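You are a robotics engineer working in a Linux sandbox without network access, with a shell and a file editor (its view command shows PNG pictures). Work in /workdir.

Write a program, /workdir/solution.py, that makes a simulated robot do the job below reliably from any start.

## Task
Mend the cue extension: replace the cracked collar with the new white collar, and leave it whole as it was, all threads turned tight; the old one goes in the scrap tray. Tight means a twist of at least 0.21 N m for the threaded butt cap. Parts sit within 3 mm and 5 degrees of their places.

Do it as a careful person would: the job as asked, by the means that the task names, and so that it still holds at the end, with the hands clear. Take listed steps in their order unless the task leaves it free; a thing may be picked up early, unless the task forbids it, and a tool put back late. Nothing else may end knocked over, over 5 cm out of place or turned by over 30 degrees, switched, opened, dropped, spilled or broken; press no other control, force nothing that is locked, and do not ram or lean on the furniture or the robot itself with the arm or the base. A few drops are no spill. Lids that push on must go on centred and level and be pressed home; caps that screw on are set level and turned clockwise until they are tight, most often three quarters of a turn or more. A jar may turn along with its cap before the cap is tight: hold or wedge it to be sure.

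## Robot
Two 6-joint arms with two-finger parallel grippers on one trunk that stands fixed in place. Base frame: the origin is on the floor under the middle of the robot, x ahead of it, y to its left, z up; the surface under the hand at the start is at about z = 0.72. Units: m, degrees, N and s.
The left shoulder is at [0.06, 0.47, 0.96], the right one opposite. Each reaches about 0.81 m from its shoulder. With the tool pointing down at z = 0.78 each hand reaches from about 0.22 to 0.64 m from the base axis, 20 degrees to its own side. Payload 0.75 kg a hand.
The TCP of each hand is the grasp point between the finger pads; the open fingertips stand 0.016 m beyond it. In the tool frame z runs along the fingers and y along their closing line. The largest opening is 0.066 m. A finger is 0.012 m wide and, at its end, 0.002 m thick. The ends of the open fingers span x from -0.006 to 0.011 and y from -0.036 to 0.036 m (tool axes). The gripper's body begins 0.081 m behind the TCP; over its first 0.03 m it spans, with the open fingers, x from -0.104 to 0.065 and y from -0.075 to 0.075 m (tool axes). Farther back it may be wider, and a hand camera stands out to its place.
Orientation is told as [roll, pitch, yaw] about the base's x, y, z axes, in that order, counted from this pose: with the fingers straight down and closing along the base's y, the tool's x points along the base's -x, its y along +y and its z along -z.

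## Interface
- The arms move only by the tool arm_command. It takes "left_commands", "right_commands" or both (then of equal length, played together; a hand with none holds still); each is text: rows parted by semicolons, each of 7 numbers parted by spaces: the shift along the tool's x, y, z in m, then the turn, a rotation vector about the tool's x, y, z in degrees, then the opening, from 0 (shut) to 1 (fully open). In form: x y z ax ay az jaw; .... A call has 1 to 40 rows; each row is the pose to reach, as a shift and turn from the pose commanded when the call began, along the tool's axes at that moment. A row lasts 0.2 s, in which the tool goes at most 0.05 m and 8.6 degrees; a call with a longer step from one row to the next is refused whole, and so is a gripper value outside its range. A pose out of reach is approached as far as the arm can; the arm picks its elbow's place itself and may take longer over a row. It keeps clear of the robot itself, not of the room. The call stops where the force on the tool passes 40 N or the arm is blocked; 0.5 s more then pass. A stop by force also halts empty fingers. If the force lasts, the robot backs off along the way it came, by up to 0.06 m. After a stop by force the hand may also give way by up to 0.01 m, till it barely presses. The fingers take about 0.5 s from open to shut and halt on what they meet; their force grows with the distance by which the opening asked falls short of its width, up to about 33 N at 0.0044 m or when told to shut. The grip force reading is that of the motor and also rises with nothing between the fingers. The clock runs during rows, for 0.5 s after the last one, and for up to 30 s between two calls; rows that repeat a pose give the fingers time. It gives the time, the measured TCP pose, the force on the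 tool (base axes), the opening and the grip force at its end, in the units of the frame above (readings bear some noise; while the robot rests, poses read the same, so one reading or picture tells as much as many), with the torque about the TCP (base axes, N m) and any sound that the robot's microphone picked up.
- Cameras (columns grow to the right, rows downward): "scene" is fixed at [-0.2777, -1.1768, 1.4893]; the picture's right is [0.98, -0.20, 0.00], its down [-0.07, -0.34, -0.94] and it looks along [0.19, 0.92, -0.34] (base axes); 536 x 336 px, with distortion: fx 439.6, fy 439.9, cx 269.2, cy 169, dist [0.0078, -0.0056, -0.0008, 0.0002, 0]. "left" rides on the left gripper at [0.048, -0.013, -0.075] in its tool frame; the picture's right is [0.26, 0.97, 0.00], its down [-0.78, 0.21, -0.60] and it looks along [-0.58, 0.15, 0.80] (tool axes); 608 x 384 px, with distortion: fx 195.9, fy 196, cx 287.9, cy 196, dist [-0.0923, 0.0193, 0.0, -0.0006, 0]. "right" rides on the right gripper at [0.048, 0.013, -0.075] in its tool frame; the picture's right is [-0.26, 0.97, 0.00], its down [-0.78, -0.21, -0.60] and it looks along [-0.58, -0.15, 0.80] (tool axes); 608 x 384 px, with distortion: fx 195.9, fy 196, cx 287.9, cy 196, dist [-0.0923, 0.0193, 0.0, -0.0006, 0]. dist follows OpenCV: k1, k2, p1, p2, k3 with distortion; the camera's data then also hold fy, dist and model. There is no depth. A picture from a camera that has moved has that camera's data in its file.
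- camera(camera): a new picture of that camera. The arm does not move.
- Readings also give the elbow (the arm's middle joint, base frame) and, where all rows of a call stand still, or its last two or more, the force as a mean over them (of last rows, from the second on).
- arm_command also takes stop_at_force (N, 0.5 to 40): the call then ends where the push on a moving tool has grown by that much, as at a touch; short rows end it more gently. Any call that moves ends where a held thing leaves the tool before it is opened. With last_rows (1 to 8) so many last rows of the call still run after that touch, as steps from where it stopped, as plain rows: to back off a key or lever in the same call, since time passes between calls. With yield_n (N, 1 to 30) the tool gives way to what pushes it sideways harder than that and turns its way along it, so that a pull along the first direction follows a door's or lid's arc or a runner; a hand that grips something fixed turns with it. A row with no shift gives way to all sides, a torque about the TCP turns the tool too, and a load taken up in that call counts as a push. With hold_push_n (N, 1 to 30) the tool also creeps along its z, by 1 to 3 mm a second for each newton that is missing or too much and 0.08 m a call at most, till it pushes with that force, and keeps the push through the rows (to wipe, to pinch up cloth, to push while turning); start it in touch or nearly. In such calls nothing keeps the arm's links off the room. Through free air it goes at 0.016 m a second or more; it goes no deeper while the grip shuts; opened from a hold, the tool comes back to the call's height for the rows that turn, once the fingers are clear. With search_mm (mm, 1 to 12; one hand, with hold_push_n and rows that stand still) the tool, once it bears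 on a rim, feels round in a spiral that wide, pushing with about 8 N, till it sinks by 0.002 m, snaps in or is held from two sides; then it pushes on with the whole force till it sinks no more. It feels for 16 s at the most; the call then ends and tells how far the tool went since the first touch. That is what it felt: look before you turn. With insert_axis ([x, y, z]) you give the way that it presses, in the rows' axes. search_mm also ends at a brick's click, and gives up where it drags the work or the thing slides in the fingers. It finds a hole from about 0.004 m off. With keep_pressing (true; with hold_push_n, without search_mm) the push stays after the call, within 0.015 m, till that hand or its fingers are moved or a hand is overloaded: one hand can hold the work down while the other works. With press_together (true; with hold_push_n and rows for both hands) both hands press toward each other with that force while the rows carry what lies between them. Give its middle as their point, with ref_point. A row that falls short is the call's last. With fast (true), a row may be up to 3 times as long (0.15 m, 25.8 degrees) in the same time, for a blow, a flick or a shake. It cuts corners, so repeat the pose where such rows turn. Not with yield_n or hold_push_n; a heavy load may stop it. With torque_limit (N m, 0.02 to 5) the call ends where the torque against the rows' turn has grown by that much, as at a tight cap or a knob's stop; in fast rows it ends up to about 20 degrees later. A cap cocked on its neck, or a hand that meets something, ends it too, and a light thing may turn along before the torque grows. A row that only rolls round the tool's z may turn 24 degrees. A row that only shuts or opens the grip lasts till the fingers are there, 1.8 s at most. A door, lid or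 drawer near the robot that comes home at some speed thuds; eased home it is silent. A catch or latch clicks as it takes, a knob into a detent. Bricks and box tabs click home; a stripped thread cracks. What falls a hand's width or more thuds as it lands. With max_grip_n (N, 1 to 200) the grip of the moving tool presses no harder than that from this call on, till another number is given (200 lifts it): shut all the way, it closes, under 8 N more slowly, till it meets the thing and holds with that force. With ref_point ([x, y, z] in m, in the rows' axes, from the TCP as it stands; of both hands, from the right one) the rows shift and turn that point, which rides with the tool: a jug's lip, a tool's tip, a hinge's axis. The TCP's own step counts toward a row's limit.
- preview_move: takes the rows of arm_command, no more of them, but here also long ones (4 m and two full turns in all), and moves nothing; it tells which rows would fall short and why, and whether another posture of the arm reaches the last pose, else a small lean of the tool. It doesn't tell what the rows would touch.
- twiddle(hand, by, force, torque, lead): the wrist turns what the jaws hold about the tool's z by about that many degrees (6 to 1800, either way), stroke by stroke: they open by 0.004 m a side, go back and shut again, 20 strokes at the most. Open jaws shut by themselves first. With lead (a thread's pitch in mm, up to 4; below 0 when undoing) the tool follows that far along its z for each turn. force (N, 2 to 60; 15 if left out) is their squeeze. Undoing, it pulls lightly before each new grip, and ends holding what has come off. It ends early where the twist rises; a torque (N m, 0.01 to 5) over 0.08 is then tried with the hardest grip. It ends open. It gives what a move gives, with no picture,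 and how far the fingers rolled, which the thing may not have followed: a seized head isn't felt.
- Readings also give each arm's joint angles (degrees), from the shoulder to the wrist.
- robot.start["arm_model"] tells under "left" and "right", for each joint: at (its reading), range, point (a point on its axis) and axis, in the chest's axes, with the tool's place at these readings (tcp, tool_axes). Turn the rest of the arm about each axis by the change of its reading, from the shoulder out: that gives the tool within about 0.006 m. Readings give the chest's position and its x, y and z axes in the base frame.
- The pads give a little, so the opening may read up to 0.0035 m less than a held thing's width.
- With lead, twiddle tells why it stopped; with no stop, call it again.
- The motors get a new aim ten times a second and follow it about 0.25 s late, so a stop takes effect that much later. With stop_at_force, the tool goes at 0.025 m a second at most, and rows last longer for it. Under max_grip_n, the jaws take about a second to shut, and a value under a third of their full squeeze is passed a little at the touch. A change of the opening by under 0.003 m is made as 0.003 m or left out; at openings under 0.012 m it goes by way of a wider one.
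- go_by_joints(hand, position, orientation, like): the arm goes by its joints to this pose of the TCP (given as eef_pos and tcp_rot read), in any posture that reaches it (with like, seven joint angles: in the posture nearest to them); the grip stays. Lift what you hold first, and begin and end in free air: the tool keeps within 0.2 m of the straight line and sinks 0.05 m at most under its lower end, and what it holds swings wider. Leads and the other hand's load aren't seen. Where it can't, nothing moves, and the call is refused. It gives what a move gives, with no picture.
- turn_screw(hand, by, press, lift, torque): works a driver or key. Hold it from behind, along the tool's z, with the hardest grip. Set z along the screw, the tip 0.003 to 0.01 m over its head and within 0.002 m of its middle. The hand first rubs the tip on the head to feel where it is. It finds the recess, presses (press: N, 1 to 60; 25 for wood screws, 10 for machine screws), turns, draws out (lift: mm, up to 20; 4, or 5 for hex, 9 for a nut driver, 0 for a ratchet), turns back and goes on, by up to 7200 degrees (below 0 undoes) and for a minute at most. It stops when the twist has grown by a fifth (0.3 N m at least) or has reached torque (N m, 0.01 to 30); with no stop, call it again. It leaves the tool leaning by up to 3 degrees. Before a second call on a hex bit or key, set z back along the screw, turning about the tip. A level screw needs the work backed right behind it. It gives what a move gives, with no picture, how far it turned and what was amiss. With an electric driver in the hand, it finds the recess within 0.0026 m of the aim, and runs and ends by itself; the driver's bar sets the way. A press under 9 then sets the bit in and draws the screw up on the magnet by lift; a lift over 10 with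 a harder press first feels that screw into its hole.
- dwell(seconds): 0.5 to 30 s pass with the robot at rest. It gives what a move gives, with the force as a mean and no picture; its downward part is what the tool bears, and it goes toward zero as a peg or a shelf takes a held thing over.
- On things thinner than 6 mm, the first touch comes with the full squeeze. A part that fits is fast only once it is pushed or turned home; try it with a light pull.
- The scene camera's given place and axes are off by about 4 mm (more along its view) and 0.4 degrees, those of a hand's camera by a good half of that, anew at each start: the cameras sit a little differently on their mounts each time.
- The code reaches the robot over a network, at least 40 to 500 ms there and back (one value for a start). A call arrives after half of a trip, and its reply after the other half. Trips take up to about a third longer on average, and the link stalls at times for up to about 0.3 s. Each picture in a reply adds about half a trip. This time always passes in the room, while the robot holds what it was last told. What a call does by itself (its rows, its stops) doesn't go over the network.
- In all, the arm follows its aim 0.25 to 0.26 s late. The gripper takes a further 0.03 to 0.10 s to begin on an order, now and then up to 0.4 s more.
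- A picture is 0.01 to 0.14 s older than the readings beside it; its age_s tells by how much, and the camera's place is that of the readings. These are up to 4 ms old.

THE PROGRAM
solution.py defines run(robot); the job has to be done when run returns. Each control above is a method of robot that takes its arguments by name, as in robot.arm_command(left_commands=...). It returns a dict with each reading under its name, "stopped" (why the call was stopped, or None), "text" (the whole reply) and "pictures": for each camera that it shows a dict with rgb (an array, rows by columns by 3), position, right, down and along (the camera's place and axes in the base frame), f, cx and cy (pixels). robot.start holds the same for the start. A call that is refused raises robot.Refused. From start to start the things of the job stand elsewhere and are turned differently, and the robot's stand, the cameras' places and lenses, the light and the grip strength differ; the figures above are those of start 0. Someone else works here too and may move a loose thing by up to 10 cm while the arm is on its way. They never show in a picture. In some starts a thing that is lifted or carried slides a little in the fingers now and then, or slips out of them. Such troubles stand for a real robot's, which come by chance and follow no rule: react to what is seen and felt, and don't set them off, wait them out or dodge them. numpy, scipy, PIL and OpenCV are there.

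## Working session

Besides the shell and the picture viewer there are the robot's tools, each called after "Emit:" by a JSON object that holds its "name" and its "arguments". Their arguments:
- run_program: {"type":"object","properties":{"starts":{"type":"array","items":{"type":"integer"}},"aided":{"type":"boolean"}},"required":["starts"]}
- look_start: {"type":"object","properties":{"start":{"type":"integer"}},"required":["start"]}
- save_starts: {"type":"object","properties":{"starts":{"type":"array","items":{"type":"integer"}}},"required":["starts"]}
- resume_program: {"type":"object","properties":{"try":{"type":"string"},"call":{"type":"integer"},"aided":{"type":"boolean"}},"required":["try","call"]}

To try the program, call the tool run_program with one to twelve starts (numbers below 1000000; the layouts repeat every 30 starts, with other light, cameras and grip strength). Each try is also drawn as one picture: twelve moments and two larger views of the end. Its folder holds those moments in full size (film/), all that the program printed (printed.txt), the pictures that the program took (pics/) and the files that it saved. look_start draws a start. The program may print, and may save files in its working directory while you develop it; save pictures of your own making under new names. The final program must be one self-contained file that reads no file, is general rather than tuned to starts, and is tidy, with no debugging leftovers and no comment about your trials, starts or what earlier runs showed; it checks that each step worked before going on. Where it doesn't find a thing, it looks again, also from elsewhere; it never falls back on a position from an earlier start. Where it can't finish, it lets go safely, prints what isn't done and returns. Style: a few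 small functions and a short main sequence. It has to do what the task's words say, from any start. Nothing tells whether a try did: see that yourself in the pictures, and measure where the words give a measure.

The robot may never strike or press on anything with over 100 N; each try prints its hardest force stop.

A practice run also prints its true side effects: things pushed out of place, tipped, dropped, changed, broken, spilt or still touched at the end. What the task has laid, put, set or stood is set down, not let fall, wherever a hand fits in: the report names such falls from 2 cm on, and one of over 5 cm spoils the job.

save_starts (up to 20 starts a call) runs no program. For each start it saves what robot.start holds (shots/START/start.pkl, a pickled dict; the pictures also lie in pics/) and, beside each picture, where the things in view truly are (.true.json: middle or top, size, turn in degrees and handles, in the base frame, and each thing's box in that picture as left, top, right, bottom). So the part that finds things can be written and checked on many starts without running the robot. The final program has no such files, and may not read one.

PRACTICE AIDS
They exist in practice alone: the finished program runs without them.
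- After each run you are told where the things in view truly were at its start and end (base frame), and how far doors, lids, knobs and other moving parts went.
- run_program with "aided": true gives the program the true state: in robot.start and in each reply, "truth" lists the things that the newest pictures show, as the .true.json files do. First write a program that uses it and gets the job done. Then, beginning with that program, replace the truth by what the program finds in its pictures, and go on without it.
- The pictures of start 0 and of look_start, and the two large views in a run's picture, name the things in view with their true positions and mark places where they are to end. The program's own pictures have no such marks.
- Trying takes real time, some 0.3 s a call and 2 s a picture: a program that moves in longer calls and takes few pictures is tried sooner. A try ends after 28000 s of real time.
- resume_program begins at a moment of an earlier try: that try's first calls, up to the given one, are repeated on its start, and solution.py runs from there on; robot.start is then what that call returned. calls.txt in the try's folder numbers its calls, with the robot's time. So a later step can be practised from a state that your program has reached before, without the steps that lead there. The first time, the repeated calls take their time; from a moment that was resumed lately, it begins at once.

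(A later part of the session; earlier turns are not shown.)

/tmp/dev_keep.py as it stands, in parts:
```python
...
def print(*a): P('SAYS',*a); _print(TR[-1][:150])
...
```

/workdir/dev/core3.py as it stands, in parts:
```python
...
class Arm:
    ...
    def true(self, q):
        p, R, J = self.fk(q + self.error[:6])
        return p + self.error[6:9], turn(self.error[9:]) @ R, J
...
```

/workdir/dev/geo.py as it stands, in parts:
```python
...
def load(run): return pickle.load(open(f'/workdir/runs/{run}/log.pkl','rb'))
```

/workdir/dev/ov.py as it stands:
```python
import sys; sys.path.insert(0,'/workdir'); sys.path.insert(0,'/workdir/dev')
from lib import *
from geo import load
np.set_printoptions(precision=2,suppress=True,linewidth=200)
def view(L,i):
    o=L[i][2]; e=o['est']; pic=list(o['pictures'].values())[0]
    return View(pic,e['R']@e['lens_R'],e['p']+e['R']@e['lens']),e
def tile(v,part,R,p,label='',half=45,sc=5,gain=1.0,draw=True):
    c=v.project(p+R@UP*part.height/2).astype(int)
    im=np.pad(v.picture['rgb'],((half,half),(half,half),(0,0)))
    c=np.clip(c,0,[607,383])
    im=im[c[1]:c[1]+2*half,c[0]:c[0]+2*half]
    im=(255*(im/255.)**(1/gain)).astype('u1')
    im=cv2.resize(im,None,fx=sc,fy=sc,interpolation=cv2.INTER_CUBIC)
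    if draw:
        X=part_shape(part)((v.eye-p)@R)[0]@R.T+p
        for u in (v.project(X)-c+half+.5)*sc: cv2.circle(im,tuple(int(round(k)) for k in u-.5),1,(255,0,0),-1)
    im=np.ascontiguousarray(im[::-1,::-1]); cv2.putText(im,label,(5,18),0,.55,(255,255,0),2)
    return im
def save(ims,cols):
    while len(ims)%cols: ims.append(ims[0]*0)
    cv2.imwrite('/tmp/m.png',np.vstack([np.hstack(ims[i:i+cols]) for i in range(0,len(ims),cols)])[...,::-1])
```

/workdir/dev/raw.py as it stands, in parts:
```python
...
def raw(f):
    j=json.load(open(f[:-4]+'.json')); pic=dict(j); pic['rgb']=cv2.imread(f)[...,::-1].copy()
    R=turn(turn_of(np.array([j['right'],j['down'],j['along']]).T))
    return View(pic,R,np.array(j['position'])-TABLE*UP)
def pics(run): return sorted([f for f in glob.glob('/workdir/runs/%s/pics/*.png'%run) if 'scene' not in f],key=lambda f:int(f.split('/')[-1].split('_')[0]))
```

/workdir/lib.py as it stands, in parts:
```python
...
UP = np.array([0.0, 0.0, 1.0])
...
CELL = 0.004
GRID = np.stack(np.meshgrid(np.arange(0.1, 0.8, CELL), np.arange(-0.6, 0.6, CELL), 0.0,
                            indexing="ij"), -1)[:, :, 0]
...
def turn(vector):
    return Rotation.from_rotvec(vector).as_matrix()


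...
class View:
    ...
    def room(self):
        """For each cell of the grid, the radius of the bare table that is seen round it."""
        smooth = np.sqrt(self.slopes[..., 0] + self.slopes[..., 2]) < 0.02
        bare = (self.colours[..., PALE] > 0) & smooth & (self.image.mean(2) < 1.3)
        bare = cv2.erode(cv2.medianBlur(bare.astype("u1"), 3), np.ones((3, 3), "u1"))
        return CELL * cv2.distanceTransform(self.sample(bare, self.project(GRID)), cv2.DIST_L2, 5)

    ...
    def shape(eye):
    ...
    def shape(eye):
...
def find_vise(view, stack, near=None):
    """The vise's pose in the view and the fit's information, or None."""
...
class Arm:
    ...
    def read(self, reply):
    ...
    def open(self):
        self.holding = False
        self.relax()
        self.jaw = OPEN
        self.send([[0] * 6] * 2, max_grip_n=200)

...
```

View /workdir/runs/025_start5041/film.png

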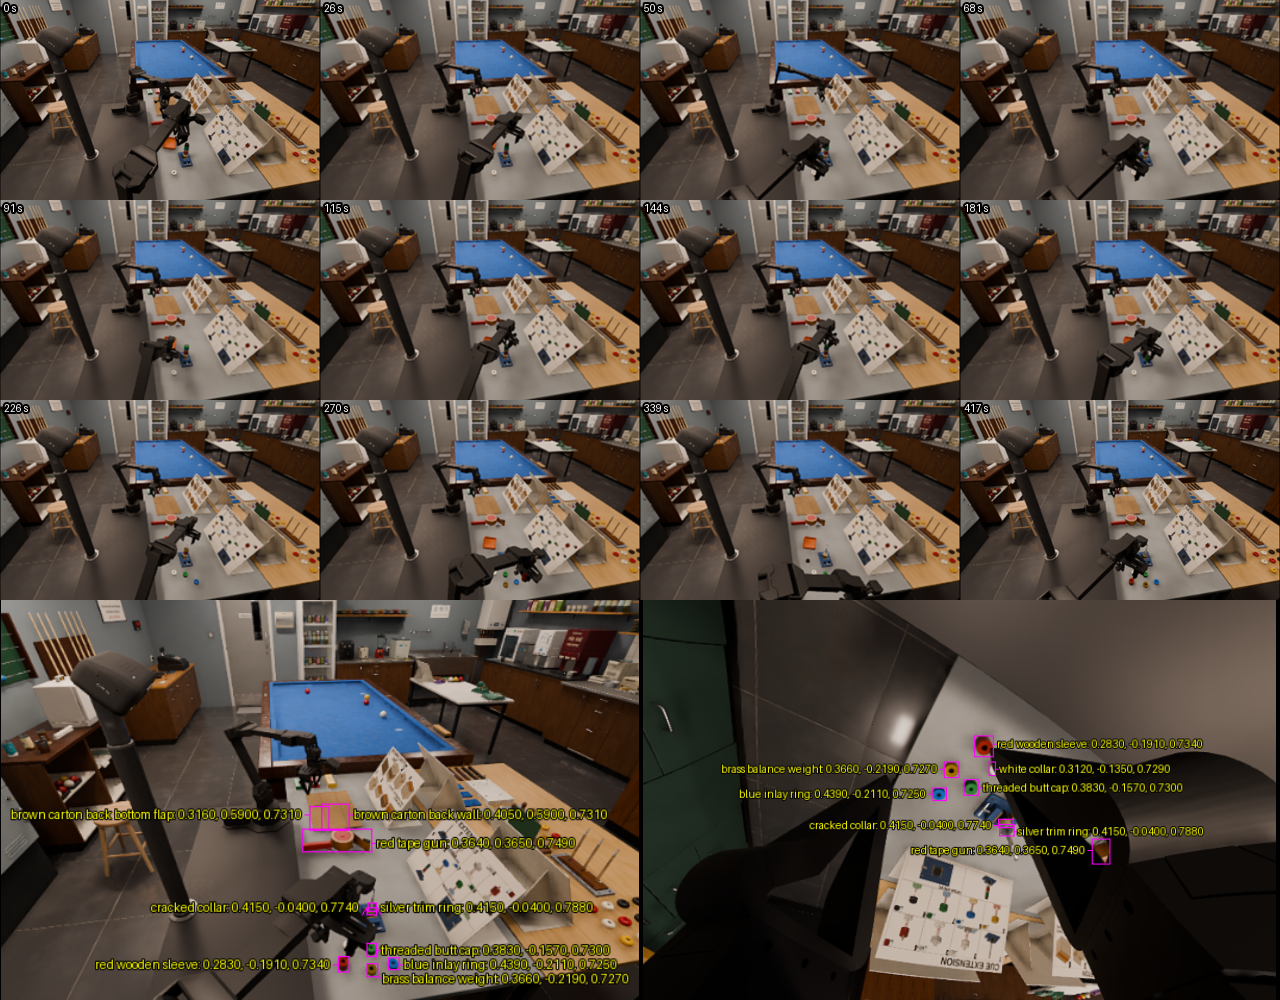

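```bash
cd /workdir; cat dev/path.py dev/seq.py; python3 dev/path.py runs/025_start5041 | tail -50; tail -40 runs/025_start5041/calls.txt | cut -c1-200; cat src/z_dev.py
```

```text
import sys,glob,json,numpy as np
r=sys.argv[1]; C=[l.split() for l in open('/workdir/runs/%s/calls.txt'%r)]
cams=[int(c[0]) for c in C if c[3]=='camera']
P=sorted(glob.glob('/workdir/runs/%s/pics/*.json'%r),key=lambda f:int(f.split('/')[-1].split('_')[0]))[3:]
lo,hi=(int(sys.argv[2]),int(sys.argv[3])) if len(sys.argv)>2 else (0,9999)
print('; '.join('%s c%d %s'%(f.split('/')[-1][:5],c,','.join('%d'%x for x in np.array(json.load(open(f))['position'])*1e3-[0,0,720])) for f,c in zip(P,cams) if lo<=c<=hi))
import sys,glob,cv2,numpy as np
d='/workdir/runs/'+sys.argv[1]; lo,hi,cols=map(int,sys.argv[2:5])
n=lambda f:int(f.split('/')[-1].split('_')[0])
P=[f for f in sorted(glob.glob(d+'/pics/*.png'),key=n) if lo<=n(f)<=hi]; ims=[]
for f in P:
    im=np.ascontiguousarray(cv2.imread(f)[::-1,::-1]); im=cv2.resize((255*(im/255.)**.75).astype('u1')[90:,110:530],None,fx=.7,fy=.7,interpolation=cv2.INTER_AREA)
    cv2.putText(im,f.split('/')[-1][:5],(4,16),0,.55,(0,255,255),2); ims.append(im)
while len(ims)%cols: ims.append(ims[0]*0)
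cv2.imwrite('/tmp/m.png',np.vstack([np.hstack(ims[i:i+cols]) for i in range(0,len(ims),cols)])); print(len(P))
282 369.3 s arm_command
283 369.3 s camera
284 371.1 s arm_command
285 371.1 s camera
286 374.7 s arm_command
287 374.7 s camera
288 377.1 s arm_command
289 377.2 s camera
290 379.1 s arm_command
291 379.2 s camera
292 380.5 s arm_command
293 380.6 s camera
294 382.1 s arm_command
295 382.2 s camera
296 383.5 s arm_command
297 383.6 s camera
298 384.9 s arm_command
299 385.0 s camera
300 386.3 s arm_command
301 386.4 s camera
302 387.7 s arm_command
303 387.8 s camera
304 394.9 s arm_command
305 395.0 s camera
306 396.1 s arm_command
307 397.1 s arm_command
308 398.1 s arm_command
309 399.1 s arm_command
310 400.0 s arm_command
311 401.0 s arm_command
312 401.1 s camera
313 402.2 s arm_command
314 403.2 s arm_command
315 404.3 s arm_command
316 405.9 s arm_command
317 408.9 s arm_command
318 409.9 s arm_command
319 411.1 s arm_command
320 412.7 s arm_command
321 416.9 s arm_command


# ======== dev wrapper ========
import pickle, os, time
np.set_printoptions(precision=2,suppress=True,linewidth=200)
LOG=[]; REPLAY=None
class Logged:
    def __init__(s,robot):
        s.r=robot; s.Refused=robot.Refused; s.old=[]
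        if REPLAY:
            s.old=pickle.load(open('/workdir/runs/%s/log.pkl'%REPLAY[0],'rb'))[:REPLAY[1]+1]
        s.start=s.old[0][2] if s.old else robot.start; LOG.append(('start',{},s.start))
    def __getattr__(s,name):
        def call(**k):
            if len(LOG)<len(s.old):
                assert s.old[len(LOG)][0]==name,('replay differs',len(LOG)); out=s.old[len(LOG)][2]
            else: out=getattr(s.r,name)(**k)
            LOG.append((name,k,out))
            if out.get('stopped') or 'search_mm' in k: P('  STOP',(out.get('stopped') or '')[:110],[l for l in out['text'].split('\n') if 'since the first' in l])
            if out.get('heard'): P('  HEARD',out['heard'])
            return out
        return call
def _truth(part):
    key={'butt cap':'cap','blue ring':'blue','brass weight':'brass','red sleeve':'sleeve','silver ring':'silver'}.get(part.name,part.name)
    r=[t for t in (LOG[-1][2].get('truth') or []) if key in t['name']]
    return ' TRUE %s t%s'%(np.array(r[0]['centre'])*1e3-[0,0,720+part.height*500],r[0]['tilt']) if r else ''
def _hook(cls,name,before=None,after=None):
    f=getattr(cls,name)
    def g(s,*a,**k):
        m=before(s,*a,**k) if before else None
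        r=f(s,*a,**k)
        if after: after(s,r,m,*a,**k)
        return r
    setattr(cls,name,g)
_print=print; TR=[]
def P(*a): TR.append(' '.join(map(str,('#%d'%(len(LOG)-1),*a))))
def print(*a): P('SAYS',*a); _print(TR[-1][:150])
def _est(s,v):
    p,R=s.pose(); LOG[-1][2]['est']=dict(p=p,R=R,lens=s.lens,lens_R=s.lens_axes,width=s.width)
_hook(Arm,'look',after=lambda s,r,m:_est(s,r))
_hook(Arm,'correct',before=lambda s,*a:s.pose(),after=lambda s,r,m,v,*a:(_est(s,v),LOG[-1][2].update(jump=((s.pose()[0]-m[0])*1e3,np.degrees(turn_of(s.pose()[1]@m[1].T)))),np.linalg.norm(s.pose()[0]-m[0])>.002 and P('  jump',*LOG[-1][2]['jump'])))
_hook(Arm,'find_lens',after=lambda s,r,m:P('lens',s.side,r,s.lens*1e3))
_hook(Arm,'settle',before=lambda s,*a,**k:len(LOG),after=lambda s,r,m,p,R,**k:P('  settle x%d'%(len(LOG)-m),(s.pose()[0]-p)*1e3))
_hook(Arm,'move',after=lambda s,r,m,*a,**k:(k.get('pressing') or np.linalg.norm(s.pose()[0]-a[-1][0])>.008) and P('  press' if k.get('pressing') else '  FAR','z %.1f'%(s.pose()[0][2]*1e3),(s.pose()[0]-a[-1][0])*1e3,'F',s.push))
_hook(Arm,'shut',after=lambda s,r,m,*a,**k:P('  shut',s.width))
_hook(Arm,'roll',after=lambda s,r,m,to,**k:s.holding and P('  roll %.0f q6 %.1f T %.2f'%(to,s.wrist(),s.twist),r))
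for _n in ('take_off','scrap','put_on'): _hook(Job,_n,before=lambda s,part,_n=_n:P(_n.upper(),part.name))
for _n in ('park','lay_in_tray','slide_on','press_home','screw_down','unscrew','calibrate'): _hook(Job,_n,before=lambda s,_n=_n:P(_n,s.arm.side,'lean %.1f'%s.lean))
_hook(Job,'set_vise',after=lambda s,r,m,v:P('vise',r and (s.vise[1]*1e3,bearing(s.vise[0][:,0]))))
_hook(Job,'find_tray',after=lambda s,r,m:P(' tray',s.tray[1]*1e3,bearing(s.tray[0][:,0]).round()))
_S=[0,0]
_hook(View,'likeness',after=lambda s,r,m,*a:_S.__setitem__(0,r.max()))
_hook(View,'fit',after=lambda s,r,m,*a:_S.__setitem__(1,r[2]))
_Q=[]
_hook(View,'pinpoint',after=lambda s,r,m,*a:_Q.append((r[1],*_S)))
_hook(Job,'spot',before=lambda *a:_Q.clear(),after=lambda s,r,m,v,part,e:P(' spot',None if r is None else r*1e3,'%.2f %.2f'%max(_Q)[1:],_truth(part)))
_hook(Job,'measure',after=lambda s,r,m,part:P(' measure',r*1e3,'%.2f %.2f'%tuple(_S),_truth(part)))
_hook(Job,'check_hold',after=lambda s,r,m,v:P(' hold',s.offset*1e3,'lean %.1f'%s.lean,'%.2f'%_S[1],'at',s.held_place()*1e3,_truth(s.held)))
_hook(Job,'grasp',after=lambda s,r,m,part,R,*a:P(' grasped',s.offset*1e3,'q',np.degrees(s.arm.q).round()))
_hook(Arm,'follow',after=lambda s,r,m,path,pressing=False:pressing and s.jaw==0 and not s.holding and P('  bear',s.pose()[0]*1e3,LOG[-1][2][s.side+'_ft_force']))
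_hook(Job,'look',after=lambda s,r,m,at_vise=False:at_vise and _S[1]<.6 and P('  vise share %.2f'%_S[1]))
_run=run
def run(robot):
    L=Logged(robot)
    try: _run(L)
    finally: pickle.dump(LOG,open('log.pkl','wb')); open('trace.txt','w').write('\n'.join(TR)+'\n')Traceback (most recent call last):
  File "/workdir/dev/path.py", line 2, in <module>
    r=sys.argv[1]; C=[l.split() for l in open('/workdir/runs/%s/calls.txt'%r)]
                                         ~~~~^^^^^^^^^^^^^^^^^^^^^^^^^^^^^^^^
FileNotFoundError: [Errno 2] No such file or directory: '/workdir/runs/runs/025_start5041/calls.txt'
```

```bash
cd /workdir && python3 dev/path.py 025_start5041; cat dev/plan.py; ls shots | head -50; ls runs/025_start5041
```

```text
005_l c4 371,131,358; 009_r c7 348,-122,306; 010_r c8 348,-122,306; 011_r c9 348,-122,306; 014_r c11 300,-86,292; 016_r c13 401,-174,273; 018_r c15 360,-73,258; 021_r c17 352,-129,334; 023_r c19 410,-165,321; 026_r c21 296,-44,307; 030_l c24 327,76,296; 031_l c25 327,76,296; 033_l c27 420,66,296; 036_l c29 283,-21,275; 039_l c31 448,442,261; 042_l c33 200,14,323; 044_l c35 253,-47,252; 047_l c37 340,38,249; 049_l c39 321,-4,327; 053_r c42 409,-164,311; 056_r c44 361,-73,256; 059_r c47 364,-74,256; 061_r c49 365,-74,231; 068_r c55 363,-74,257; 071_r c57 246,-80,262; 084_r c68 248,-81,260; 086_r c70 362,-75,255; 091_r c74 433,8,219; 103_r c83 437,9,224; 115_r c93 437,8,222; 124_r c101 436,8,225; 135_r c110 437,10,227; 143_r c117 372,-63,270; 145_r c119 358,-158,270; 158_r c130 328,-187,258; 160_r c132 364,-75,254; 163_r c135 365,-71,217; 165_r c137 363,-74,196; 170_r c141 363,-75,253; 172_r c143 380,-223,262; 184_r c154 379,-233,256; 186_r c156 364,-75,257; 190_r c159 366,-73,206; 192_r c161 364,-74,183; 195_r c164 362,-76,253; 197_r c166 307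,-248,262; 209_r c177 310,-248,254; 212_r c179 361,-72,257; 215_r c182 366,-72,195; 217_r c184 364,-75,165; 220_r c187 363,-76,264; 222_r c189 211,-140,271; 225_r c191 370,-302,264; 227_r c193 379,-329,268; 229_r c195 336,-303,267; 231_r c197 233,-230,267; 242_r c207 235,-230,254; 244_r c209 366,-75,256; 247_r c212 363,-72,165; 249_r c214 364,-73,146; 252_r c217 364,-76,254; 255_r c219 220,-21,261; 257_r c221 344,-332,261; 259_r c223 377,-362,254; 261_r c225 303,-313,260; 263_r c227 372,-392,252; 265_r c229 342,-362,259; 267_r c231 249,-284,258; 269_r c233 267,-304,252; 271_r c235 323,-337,260; 274_r c237 389,-420,262; 276_r c239 356,-388,263; 278_r c241 290,-327,262; 280_r c243 318,-368,258; 282_r c245 390,-451,261; 284_r c247 236,-296,266; 286_r c249 401,-484,258; 288_r c251 256,-317,265; 291_r c253 352,-420,258; 293_r c255 399,-515,260; 295_r c257 288,-359,265; 297_r c259 213,-277,259; 299_r c261 319,-398,258; 301_r c263 352,-451,262; 303_r c265 398,-548,260; 305_r c267 365,-483,264; 307_r c269 253,-348,262; 310_r c271 314,-430,256; 312_r c273 284,-390,265; 314_r c275 361,-514,257; 316_r c277 376,-569,259; 318_r c279 330,-471,264; 320_r c281 349,-545,255; 322_r c283 283,-420,262; 324_r c285 325,-501,256; 326_r c287 223,-331,259; 329_r c289 290,-450,259; 331_r c291 329,-565,259; 333_r c293 314,-534,264; 335_r c295 291,-478,261; 337_r c297 291,-510,256; 339_r c299 292,-552,259; 341_r c301 269,-531,263; 343_r c303 257,-558,256; 345_r c305 364,-72,259; 353_r c312 366,-70,249
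import sys; sys.path.insert(0,'/workdir'); sys.path.insert(0,'/workdir/dev')
from lib import *
import pickle,json,glob,time
np.set_printoptions(precision=0,suppress=True,linewidth=200)
def truth(s):
    T={}
    for f in glob.glob('/workdir/shots/%d/pics/*.true.json'%s):
        for t in json.load(open(f))['things']: T[t['name']]=t; t.setdefault('centre',t.get('top'))
    return T
def make(s,rng=None):
    class Rb: Refused=KeyError; start=pickle.load(open('/workdir/shots/%d/start.pkl'%s,'rb'))
    T=truth(s); j=Job(Rb); tr=[T[k] for k in T if 'tray' in k][0]
    t=([T[k] for k in T if 'butt cap' in k or 'sleeve' in k or 'bumper' in k]+[dict(yaw=-90,centre=np.array(tr['centre'])-[.04,-.16,0])])[0]
    j.vise=turn(UP*np.radians(t['yaw']+90)),np.array(t['centre'])*FLAT
    t=tr; j.tray=turn(UP*np.radians(t['yaw']+90)),np.array(t['centre'])*FLAT
    j.main=j.nearest_arm(j.rod(0)); j.places={p:j.rod(p.seat) for p in j.stack}
    if 'white collar' in T: j.places[NEW_COLLAR]=np.array(T['white collar']['centre'])*FLAT
    if rng is not None:
        for a in j.arms: a.error=np.r_[np.zeros(6),rng.uniform(-.015,.015,2),np.zeros(4)]
    return j
def take(j,part):
    arm,lean,R,ok=j.way_to(part); j.arm,j.lean,j.held=arm,lean,part
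    j.offset=PAD-part.bite*hand_axes(0,lean)[2]
    return ok,'%s%d/%d'%(arm.side[0],lean,round((bearing(R[:,1])-90-arm.facing(j.places[part])+180)%360-180))
def park(j):
    r=j.parking(j.usable)
    if r is None: raise GiveUp('no room '+j.held.name)
    j.places[j.held]=r[0]; return '(%d)'%(apart(r[0],j.arm.shoulder())*1e3)
def sim(j):
    out=[]
    try:
        for p in UPPER_PARTS: take(j,p); out.append(park(j))
        for p in (OLD_COLLAR,NEW_COLLAR,*reversed(UPPER_PARTS)):
            if p not in j.places: out.append('?'); continue
            for k in range(4):
                ok,t=take(j,p); out.append(t)
                if ok: j.places[p]=j.tray[1] if p is OLD_COLLAR else j.rod(p.seat); break
                out.append(park(j))
            else: raise GiveUp('loop '+p.name)
            out.append('|')
    except GiveUp as g: out.append('!!! '+str(g))
    return ' '.join(out)
if __name__=='__main__':
    rng=np.random.default_rng(0)
    for s in range(30):
        t=time.time(); print(s,sim(make(s)),'%.1fs'%(time.time()-t))
        for k in range(int(sys.argv[1])):
            r=sim(make(s,rng))
            if '!!!' in r: print('    ',r)
0
1
10
11
12
13
14
15
16
17
18
19
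2
20
21
22
23
24
25
26
27
28
29
3
4
5
6
7
8
9
calls.txt
film
film.png
pics
printed.txt
solution.py
```

```bash
cd /workdir && python3 - <<'EOF'
import cv2,numpy as np
d='runs/025_start5041/pics/'
import glob
ims=[]
for n in ('252','255','222','231','257','267'):
    f=glob.glob(d+n+'_*.png')[0]; im=np.ascontiguousarray(cv2.imread(f)[::-1,::-1]); im=(255*(im/255.)**.75).astype('u1'); cv2.putText(im,n,(4,16),0,.55,(0,255,255),2); ims.append(im)
cv2.imwrite('/tmp/m.png',np.vstack([np.hstack(ims[i:i+2]) for i in range(0,6,2)]))
EOF
```

```text
(no output)
```

View /tmp/m.png

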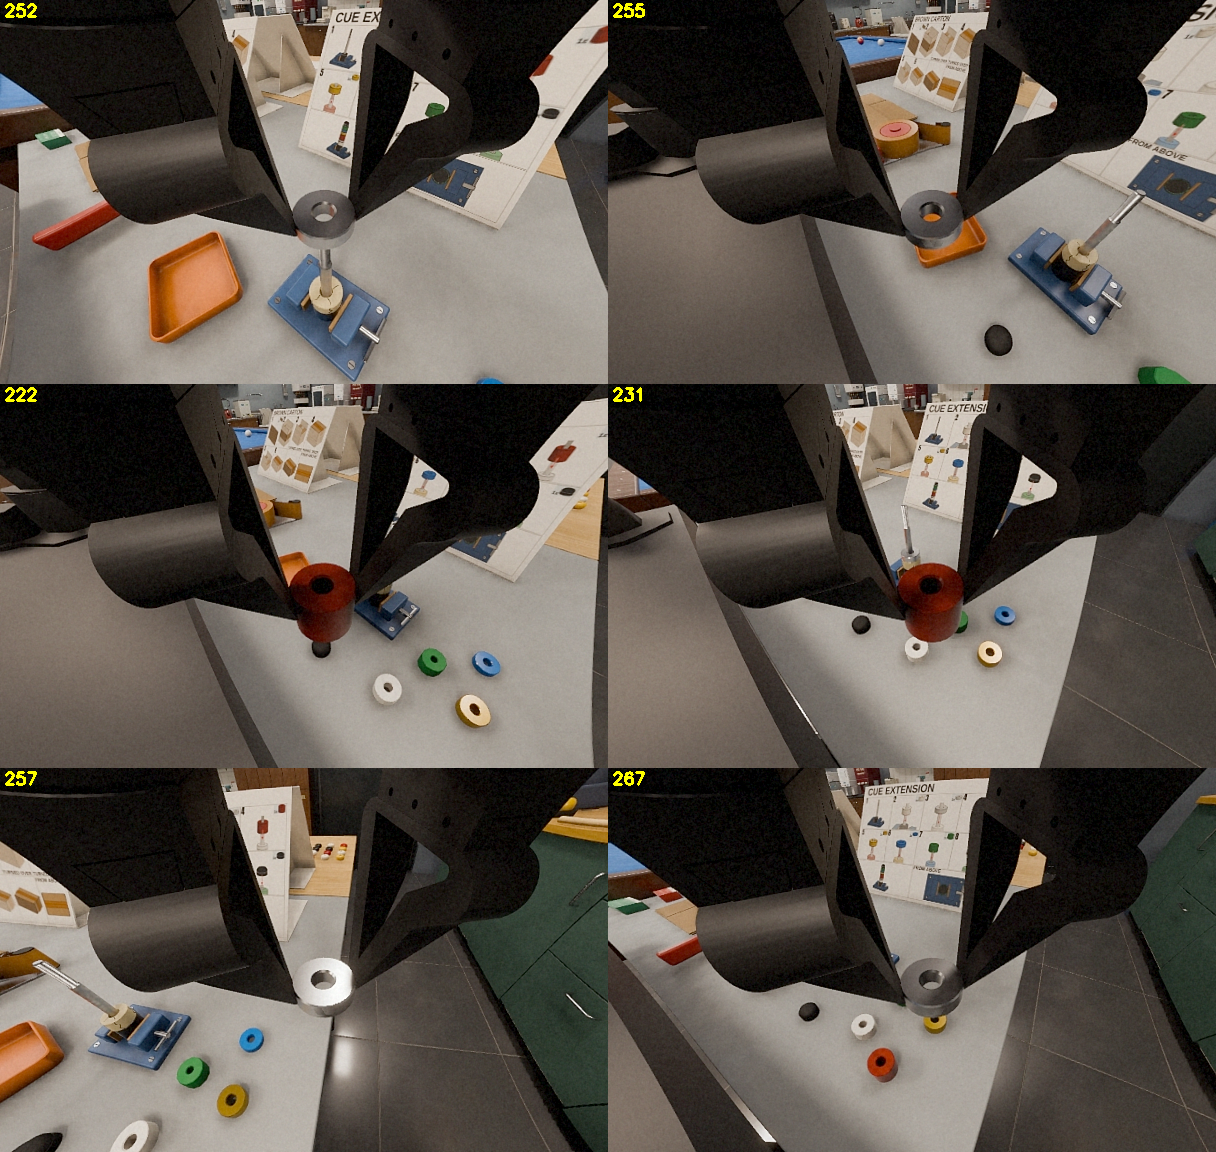

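```bash
cd /workdir && cat dev/raw.py; python3 - <<'EOF'
import json,glob,numpy as np
for s in range(30):
    T={}
    for f in glob.glob('/workdir/shots/%d/pics/*.true.json'%s):
        for t in json.load(open(f))['things']: T[t['name']]=t; t.setdefault('centre',t.get('top'))
    v=[T[k] for k in T if 'butt cap' in k or 'sleeve' in k or 'bumper' in k]
    g=lambda n:[(np.round(T[k]['centre'][:2],3).tolist(),T[k]['yaw']) for k in T if n in k][:1]
    L=[T[k] for k in T if 'cue extension leaflet' in k]
    print(s,v and (v[0]['centre'][:2],v[0]['yaw']),'W',g('white collar'),'T',g('tray'),'L',L and (L[0]['centre'][:2],L[0]['yaw'],L[0].get('size')))
EOF
```

```text
import sys; sys.path.insert(0,'/workdir/dev')
from ov import *
import json,glob
def raw(f):
    j=json.load(open(f[:-4]+'.json')); pic=dict(j); pic['rgb']=cv2.imread(f)[...,::-1].copy()
    R=turn(turn_of(np.array([j['right'],j['down'],j['along']]).T))
    return View(pic,R,np.array(j['position'])-TABLE*UP)
def pics(run): return sorted([f for f in glob.glob('/workdir/runs/%s/pics/*.png'%run) if 'scene' not in f],key=lambda f:int(f.split('/')[-1].split('_')[0]))
0 ([0.415, -0.04], -90.0) W [([0.306, 0.049], 108.0)] T [([0.455, -0.2], -90.0)] L []
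1 ([0.415, -0.04], -90.0) W [([0.312, -0.135], 48.0)] T [([0.334, 0.114], -108.0)] L []
2 ([0.415, 0.06], -90.0) W [([0.293, 0.145], -57.0)] T [([0.455, -0.1], -90.0)] L []
3 ([0.465, 0.16], -90.0) W [([0.4, 0.309], 147.0)] T [([0.505, 0.0], -90.0)] L ([0.716, 0.228], -101.0, [0.42, 0.193, 0.265])
4 ([0.415, 0.06], -90.0) W [([0.519, 0.235], 131.0)] T [([0.455, -0.1], -90.0)] L []
5 ([0.415, 0.06], -90.0) W [([0.409, 0.183], -56.0)] T [([0.455, -0.1], -90.0)] L []
6 ([0.415, 0.06], -90.0) W [([0.384, 0.153], 163.0)] T [([0.455, -0.1], -90.0)] L ([0.683, 0.119], -71.0, [0.42, 0.193, 0.265])
7 ([0.465, 0.16], -90.0) W [([0.467, 0.294], 134.0)] T [([0.505, 0.0], -90.0)] L ([0.729, 0.259], -74.0, [0.42, 0.193, 0.265])
8 ([0.415, 0.06], -90.0) W [([0.237, 0.15], 142.0)] T [([0.455, -0.1], -90.0)] L []
9 ([0.465, 0.11], -90.0) W [([0.318, 0.177], -174.0)] T [([0.505, -0.05], -90.0)] L []
10 ([0.465, 0.11], -90.0) W [([0.376, 0.168], 116.0)] T [([0.505, -0.05], -90.0)] L []
11 ([0.465, 0.11], -90.0) W [([0.308, 0.11], -88.0)] T [([0.505, -0.05], -90.0)] L []
12 [] W [([0.327, 0.14], -173.0)] T [([0.505, -0.05], -90.0)] L []
13 [] W [([0.294, 0.145], -162.0)] T [([0.505, -0.05], -90.0)] L []
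14 ([0.465, 0.06], -90.0) W [([0.395, 0.138], 110.0)] T [([0.505, -0.1], -90.0)] L []
15 ([0.415, -0.04], -90.0) W [([0.323, 0.131], -164.0)] T [([0.455, -0.2], -90.0)] L []
16 ([0.415, 0.06], -90.0) W [([0.339, -0.085], -173.0)] T [([0.455, -0.1], -90.0)] L ([0.641, 0.046], -89.0, [0.42, 0.193, 0.265])
17 ([0.465, 0.11], -90.0) W [([0.484, 0.25], 42.0)] T [([0.505, -0.05], -90.0)] L []
18 ([0.415, 0.06], -90.0) W [([0.329, 0.15], -63.0)] T [([0.455, -0.1], -90.0)] L ([0.675, 0.075], -105.0, [0.42, 0.193, 0.265])
19 ([0.415, 0.06], -90.0) W [([0.322, -0.057], 0.0)] T [([0.455, -0.1], -90.0)] L ([0.694, 0.097], -97.0, [0.42, 0.193, 0.265])
20 ([0.415, -0.04], -90.0) W [([0.33, 0.18], 67.0)] T [([0.455, -0.2], -90.0)] L ([0.692, 0.068], -109.0, [0.42, 0.193, 0.265])
21 [] W [([0.518, 0.182], 22.0)] T [([0.505, -0.05], -90.0)] L ([0.697, 0.227], -91.0, [0.42, 0.193, 0.265])
22 ([0.415, 0.06], -90.0) W [([0.489, 0.186], 105.0)] T [([0.455, -0.1], -90.0)] L ([0.704, 0.134], -81.0, [0.42, 0.193, 0.265])
23 ([0.515, 0.11], -90.0) W [([0.49, 0.213], 5.0)] T [([0.555, -0.05], -90.0)] L []
24 ([0.415, 0.06], -90.0) W [([0.308, -0.026], 104.0)] T [([0.455, -0.1], -90.0)] L []
25 ([0.415, 0.06], -90.0) W [([0.347, 0.179], -142.0)] T [([0.455, -0.1], -90.0)] L []
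26 ([0.415, 0.06], -90.0) W [([0.372, 0.143], 125.0)] T [([0.455, -0.1], -90.0)] L ([0.645, 0.052], -90.0, [0.42, 0.193, 0.265])
27 [] W [([0.403, 0.209], 30.0)] T [([0.505, 0.0], -90.0)] L []
28 ([0.415, 0.06], -90.0) W [([0.352, 0.01], 89.0)] T [([0.455, -0.1], -90.0)] L []
29 ([0.477, -0.18], -135.0) W [([0.52, -0.217], 74.0)] T [([0.416, -0.098], -144.0)] L []
```

```bash
cd /workdir && cat > dev/roommap.py <<'EOF'
import sys; sys.path.insert(0,'/workdir/dev')
from raw import *
run=sys.argv[1]; vise=np.array([float(sys.argv[2]),float(sys.argv[3]),0]); yaw=float(sys.argv[4]) if len(sys.argv)>4 else 0
Rv=turn(UP*np.radians(yaw)); acc=np.zeros(GRID.shape[:2]); n=0
for f in pics(run):
    v=raw(f)
    if v.eye[2]<0.24: continue
    r=find_vise(v,set())
    if not r: continue
    R,p,_=r
    if R[:,0]@Rv[:,0]<0: R=R*[-1,-1,1]
    M=Rv@R.T; v.R,v.eye=M@v.R,M@(v.eye-p)+vise
    acc=np.maximum(acc,v.room()); n+=1
print(n); np.save('/tmp/room_%s.npy'%run,acc)
im=np.dstack([np.clip(acc/0.06,0,1)*255]*3).astype('u1'); im[acc>0.038]=(0,200,0); im[(acc>0.026)&(acc<=0.038)]=(0,200,200)
im=cv2.resize(im[::-1,::-1],None,fx=4,fy=4,interpolation=cv2.INTER_NEAREST)
for x in np.arange(0.2,0.8,0.1): r=int((0.8-x)/CELL*4); cv2.line(im,(0,r),(1200,r),(255,100,100),1); cv2.putText(im,'%.1f'%x,(0,r),0,.5,(255,255,0),1)
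for y in np.arange(-0.5,0.6,0.1): c=int((0.6-y)/CELL*4); cv2.line(im,(c,0),(c,700),(255,100,100),1); cv2.putText(im,'%.1f'%y,(c,12),0,.5,(255,255,0),1)
cv2.imwrite('/tmp/m.png',im)
EOF
python3 dev/roommap.py 025_start5041 0.415 -0.04
```

```text
66
```

View /tmp/m.png

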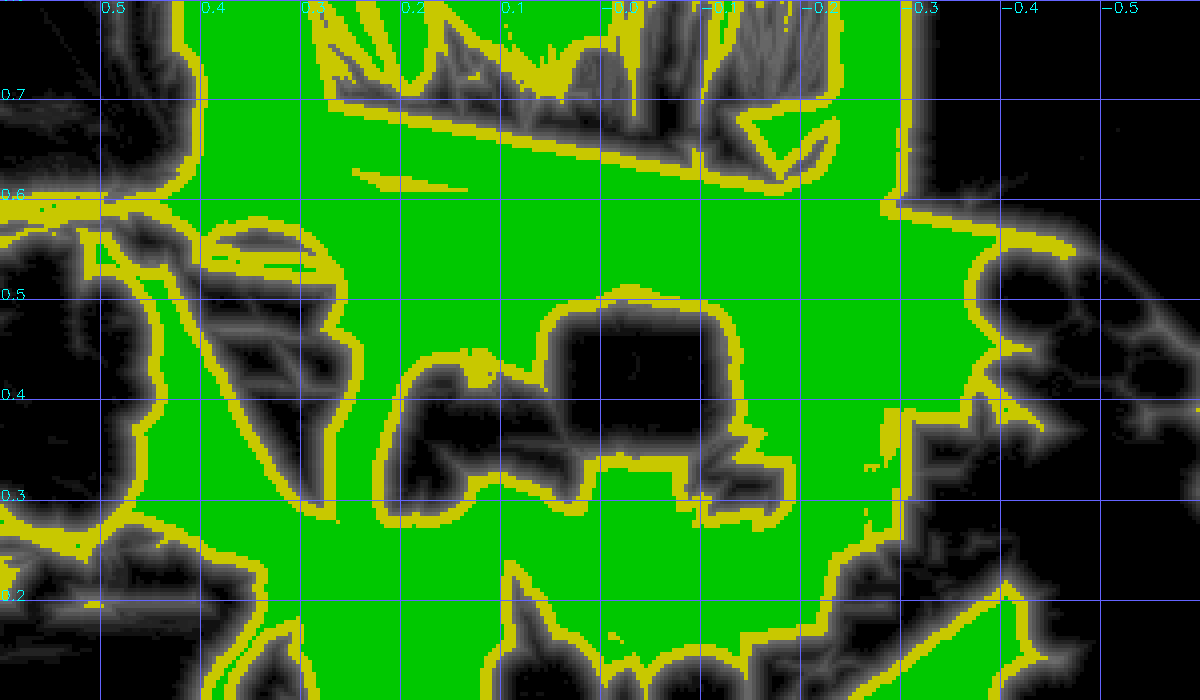

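```bash
cd /workdir && cat > /tmp/q1.py <<'EOF'
import sys; sys.path.insert(0,'/workdir/dev')
from raw import *
run='025_start5041'
for f in pics(run):
    v=raw(f)
    if v.eye[2]<0.24 or '_left' in f: continue
    r=v.room(); out=(GRID[...,1]<-0.36)&(GRID[...,0]>0.24)&(GRID[...,0]<0.6)
    k=np.argmax(r*out); print(f.split('/')[-1][:3],'%.3f'%(r*out).max(),GRID.reshape(-1,3)[k][:2].round(2),end=' | ')
EOF
python3 /tmp/q1.py; grep -l . runs/*/trace.txt | wc -l; python3 - <<'EOF'
import glob,re,numpy as np
L=[]
for f in sorted(glob.glob('/workdir/runs/*/trace.txt')):
    T=open(f).read().split('\n'); inpark=False; n=0; last=None
    for l in T:
        if ' park ' in l or 'lay_in_tray' in l: inpark=True; n=0; last=None
        elif inpark and 'press z' in l: n+=1; last=l
        elif inpark and n and ('TAKE_OFF' in l or 'SCRAP' in l or 'PUT_ON' in l): L.append((n,f.split('/')[-2],last)); inpark=False
import collections
print(collections.Counter(l[0] for l in L))
for l in L:
    if l[0]>=4 and int(l[1][:3])>=12: print(l)
EOF
```

```text
000 0.000 [ 0.1 -0.6] | 009 0.000 [ 0.1 -0.6] | 010 0.000 [ 0.1 -0.6] | 011 0.000 [ 0.1 -0.6] | 014 0.000 [ 0.1 -0.6] | 016 0.000 [ 0.1 -0.6] | 018 0.000 [ 0.1 -0.6] | 021 0.000 [ 0.1 -0.6] | 023 0.000 [ 0.1 -0.6] | 026 0.000 [ 0.1 -0.6] | 053 0.000 [ 0.1 -0.6] | 056 0.000 [ 0.1 -0.6] | 059 0.000 [ 0.1 -0.6] | 068 0.000 [ 0.1 -0.6] | 071 0.000 [ 0.1 -0.6] | 084 0.000 [ 0.1 -0.6] | 086 0.000 [ 0.1 -0.6] | 143 0.000 [ 0.1 -0.6] | 145 0.000 [ 0.1 -0.6] | 158 0.000 [ 0.1 -0.6] | 160 0.000 [ 0.1 -0.6] | 170 0.000 [ 0.1 -0.6] | 172 0.000 [ 0.1 -0.6] | 184 0.000 [ 0.1 -0.6] | 186 0.000 [ 0.1 -0.6] | 195 0.000 [ 0.1 -0.6] | 197 0.000 [ 0.1 -0.6] | 209 0.000 [ 0.1 -0.6] | 212 0.000 [ 0.1 -0.6] | 220 0.000 [ 0.1 -0.6] | 222 0.000 [ 0.1 -0.6] | 225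 0.000 [ 0.1 -0.6] | 227 0.004 [ 0.46 -0.37] | 229 0.000 [ 0.1 -0.6] | 231 0.000 [ 0.1 -0.6] | 242 0.000 [ 0.1 -0.6] | 244 0.000 [ 0.1 -0.6] | 252 0.000 [ 0.1 -0.6] | 255 0.000 [ 0.1 -0.6] | 257 0.004 [ 0.42 -0.36] | 259 0.004 [ 0.43 -0.38] | 261 0.000 [ 0.1 -0.6] | 263 0.004 [ 0.43 -0.4 ] | 265 0.006 [ 0.5  -0.39] | 267 0.000 [ 0.1 -0.6] | 269 0.000 [ 0.1 -0.6] | 271 0.000 [ 0.1 -0.6] | 274 0.008 [ 0.6  -0.48] | 276 0.004 [ 0.42 -0.4 ] | 278 0.004 [ 0.38 -0.36] | 280 0.004 [ 0.42 -0.41] | 282 0.004 [ 0.44 -0.46] | 284 0.000 [ 0.1 -0.6] | 286 0.004 [ 0.45 -0.48] | 288 0.000 [ 0.1 -0.6] | 291 0.009 [ 0.54 -0.48] | 293 0.006 [ 0.45 -0.51] | 295 0.004 [ 0.36 -0.37] | 297 0.000 [ 0.1 -0.6] | 299 0.004 [ 0.4  -0.44] | 301 0.004 [ 0.41 -0.44] | 303 0.004 [ 0.44 -0.54] | 305 0.004 [ 0.42 -0.48] | 307 0.004 [ 0.33 -0.36] | 310 0.009 [ 0.51 -0.49] | 312 0.004 [ 0.35 -0.4 ] | 314 0.004 [ 0.42 -0.51] | 316 0.004 [ 0.42 -0.55] | 318 0.004 [ 0.39 -0.47] | 320 0.004 [ 0.4  -0.53] | 322 0.004 [ 0.35 -0.42] | 324 0.004 [ 0.38 -0.5 ] | 326 0.004 [ 0.35 -0.37] | 329 0.004 [ 0.41 -0.5 ] | 331 0.004 [ 0.38 -0.55] | 333 0.006 [ 0.47 -0.55] | 335 0.004 [ 0.35 -0.48] | 337 0.004 [ 0.35 -0.5 ] | 339 0.006 [ 0.45 -0.56] | 341 0.006 [ 0.42 -0.52] | 343 0.004 [ 0.32 -0.53] | 345 0.000 [ 0.1 -0.6] | 353 0.000 [ 0.1 -0.6] | 34
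Counter({3: 177, 4: 66, 2: 19, 1: 2, 5: 1})
(4, '014_start34', '#140   press z 21.9 [ 1.03 -3.97  6.39] F 11.6')
(4, '014_start34', '#249   press z 23.3 [ 2.91 -1.84  7.28] F 10.0')
(4, '014_start50', '#138   press z 19.4 [2.28 5.42 8.14] F 12.8')
(4, '014_start50', '#200   press z 30.9 [0.27 2.75 7.87] F 11.0')
(5, '014_start83', '#163   press z 20.4 [ 1.08 -0.45  4.96] F 10.8')
(4, '014_start83', '#190   press z 17.2 [ 3.32 -3.62  6.57] F 11.8')
(4, '014_start83', '#219   press z 17.8 [ 3.28 -2.83  5.25] F 8.6')
(4, '014_start83', '#246   press z 27.9 [ 2.12 -1.49  6.11] F 12.7')
(4, '014_start83', '#270   press z 17.7 [ 2.37 -3.85  6.49] F 9.9')
(4, '016_start113', '#121   press z 17.3 [ 2.83 -1.63  6.46] F 15.7')
(4, '016_start113', '#202   press z 30.4 [ 1.66 -1.89  6.91] F 12.1')
(4, '016_start113', '#268   press z 23.3 [ 2.82 -4.19  7.91] F 10.1')
(4, '016_start44', '#203   press z 31.3 [ 2.   -0.39  7.52] F 14.5')
(4, '016_start44', '#228   press z 17.5 [ 0.77 -1.92  5.38] F 10.3')
(4, '016_start44', '#268   press z 23.2 [ 2.28 -2.49  7.03] F 11.4')
(4, '016_start64', '#146   press z 18.8 [ 4.74 -2.6   8.17] F 14.8')
(4, '016_start64', '#176   press z 19.7 [ 0.04 -3.45  7.22] F 13.8')
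(4, '016_start64', '#225   press z 18.0 [ 1.55 -1.42  6.75] F 12.0')
(4, '016_start64', '#255   press z 23.5 [ 0.83 -2.98  7.16] F 8.2')
(4, '016_start64', '#293   press z 27.5 [4.24 2.89 8.02] F 10.4')
(4, '016_start80', '#156   press z 17.7 [1.55 3.5  8.38] F 14.6')
(4, '016_start80', '#241   press z 17.8 [0.75 3.92 7.26] F 8.8')
(4, '016_start80', '#320   press z 24.3 [ 1.74 -1.18  6.11] F 9.9')
(4, '017_start121', '#230   press z 18.6 [1.25 2.87 7.32] F 11.7')
(4, '017_start122', '#103   press z 19.7 [ 1.29 -3.98  7.26] F 11.9')
(4, '017_start122', '#128   press z 18.1 [ 4.67 -3.35  7.82] F 13.7')
(4, '017_start123', '#233   press z 25.0 [ 3.18 -1.41  6.97] F 8.0')
(4, '017_start126', '#44   press z 18.4 [ 4.27 -3.12  7.41] F 9.1')
(4, '017_start126', '#233   press z 22.2 [ 2.43 -3.36  7.04] F 11.4')
(4, '017_start127', '#200   press z 17.9 [ 3.79 -3.85  6.96] F 12.8')
(4, '017_start127', '#228   press z 26.4 [ 1.45 -2.91  6.48] F 8.1')
(4, '017_start128', '#259   press z 24.1 [ 1.31 -4.09  8.48] F 8.8')
(4, '017_start128', '#322   press z 25.0 [ 4.04 -2.02  7.17] F 10.9')
(4, '017_start129', '#160   press z 18.9 [ 3.28 -5.05  7.26] F 11.6')
(4, '017_start129', '#234   press z 26.7 [ 3.03 -1.42  6.87] F 5.3')
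(4, '017_start130', '#210   press z 18.4 [ 1.44 -3.86  5.99] F 9.2')
(4, '017_start130', '#238   press z 25.5 [ 2.03 -2.65  7.02] F 6.4')
(4, '017_start131', '#204   press z 18.6 [ 1.37 -2.55  6.31] F 9.5')
(4, '017_start131', '#232   press z 25.6 [ 2.48 -0.96  6.28] F 5.4')
(4, '017_start132', '#108   press z 19.0 [ 3.   -1.11  6.24] F 12.0')
(4, '017_start132', '#205   press z 19.3 [ 3.57 -3.67  7.72] F 12.1')
(4, '017_start132', '#234   press z 24.8 [ 1.99 -2.23  6.55] F 6.4')
(4, '017_start133', '#136   press z 18.4 [ 3.47 -1.79  7.03] F 12.8')
(4, '017_start133', '#162   press z 18.4 [ 2.08 -0.35  7.09] F 14.3')
(4, '017_start136', '#231   press z 20.1 [ 1.78 -2.09  5.51] F 8.6')
(4, '018_start155', '#266   press z 27.7 [2.39 1.66 7.07] F 10.4')
(4, '018_start165', '#104   press z 20.3 [0.54 1.86 6.53] F 14.6')
(4, '018_start165', '#180   press z 28.5 [0.83 2.79 7.81] F 9.5')
(4, '018_start167', '#256   press z 27.6 [3.72 2.47 8.26] F 11.1')
(4, '018_start168', '#104   press z 19.4 [ 2.07 -4.42  7.06] F 7.8')
(4, '018_start168', '#224   press z 22.1 [ 1.72 -3.49  7.53] F 10.8')
(4, '018_start169', '#128   press z 19.2 [ 2.27 -2.68  7.46] F 14.6')
(4, '018_start169', '#266   press z 27.0 [1.82 1.54 7.6 ] F 12.8')
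(4, '018_start171', '#177   press z 29.3 [ 2.18 -2.59  7.03] F 9.8')
(4, '018_start171', '#230   press z 24.9 [ 1.68 -2.51  5.8 ] F 5.8')
(4, '018_start172', '#126   press z 18.9 [ 1.48 -3.16  6.64] F 9.0')
(4, '018_start172', '#262   press z 26.0 [2.99 2.32 6.5 ] F 10.6')
(4, '018_start174', '#227   press z 22.8 [ 1.12 -3.65  8.02] F 10.7')
(4, '018_start174', '#266   press z 27.0 [2.56 0.34 7.23] F 10.3')
(4, '018_start175', '#108   press z 19.2 [ 3.32 -2.27  6.2 ] F 14.1')
(4, '018_start175', '#157   press z 17.8 [ 2.18 -1.61  6.24] F 14.4')
(4, '018_start175', '#183   press z 30.1 [ 1.15 -3.89  8.33] F 10.9')
(4, '018_start178', '#151   press z 19.1 [ 0.21 -3.12  8.11] F 9.1')
(4, '018_start178', '#230   press z 24.0 [ 1.3  -4.87  8.74] F 10.1')
(4, '018_start179', '#112   press z 20.8 [3.65 3.27 7.17] F 16.2')
(4, '021_start3095', '#205   press z 19.3 [ 1.5  -4.94  7.98] F 10.4')
(4, '021_start3189', '#234   press z 22.0 [ 2.06 -3.14  7.02] F 9.0')
```

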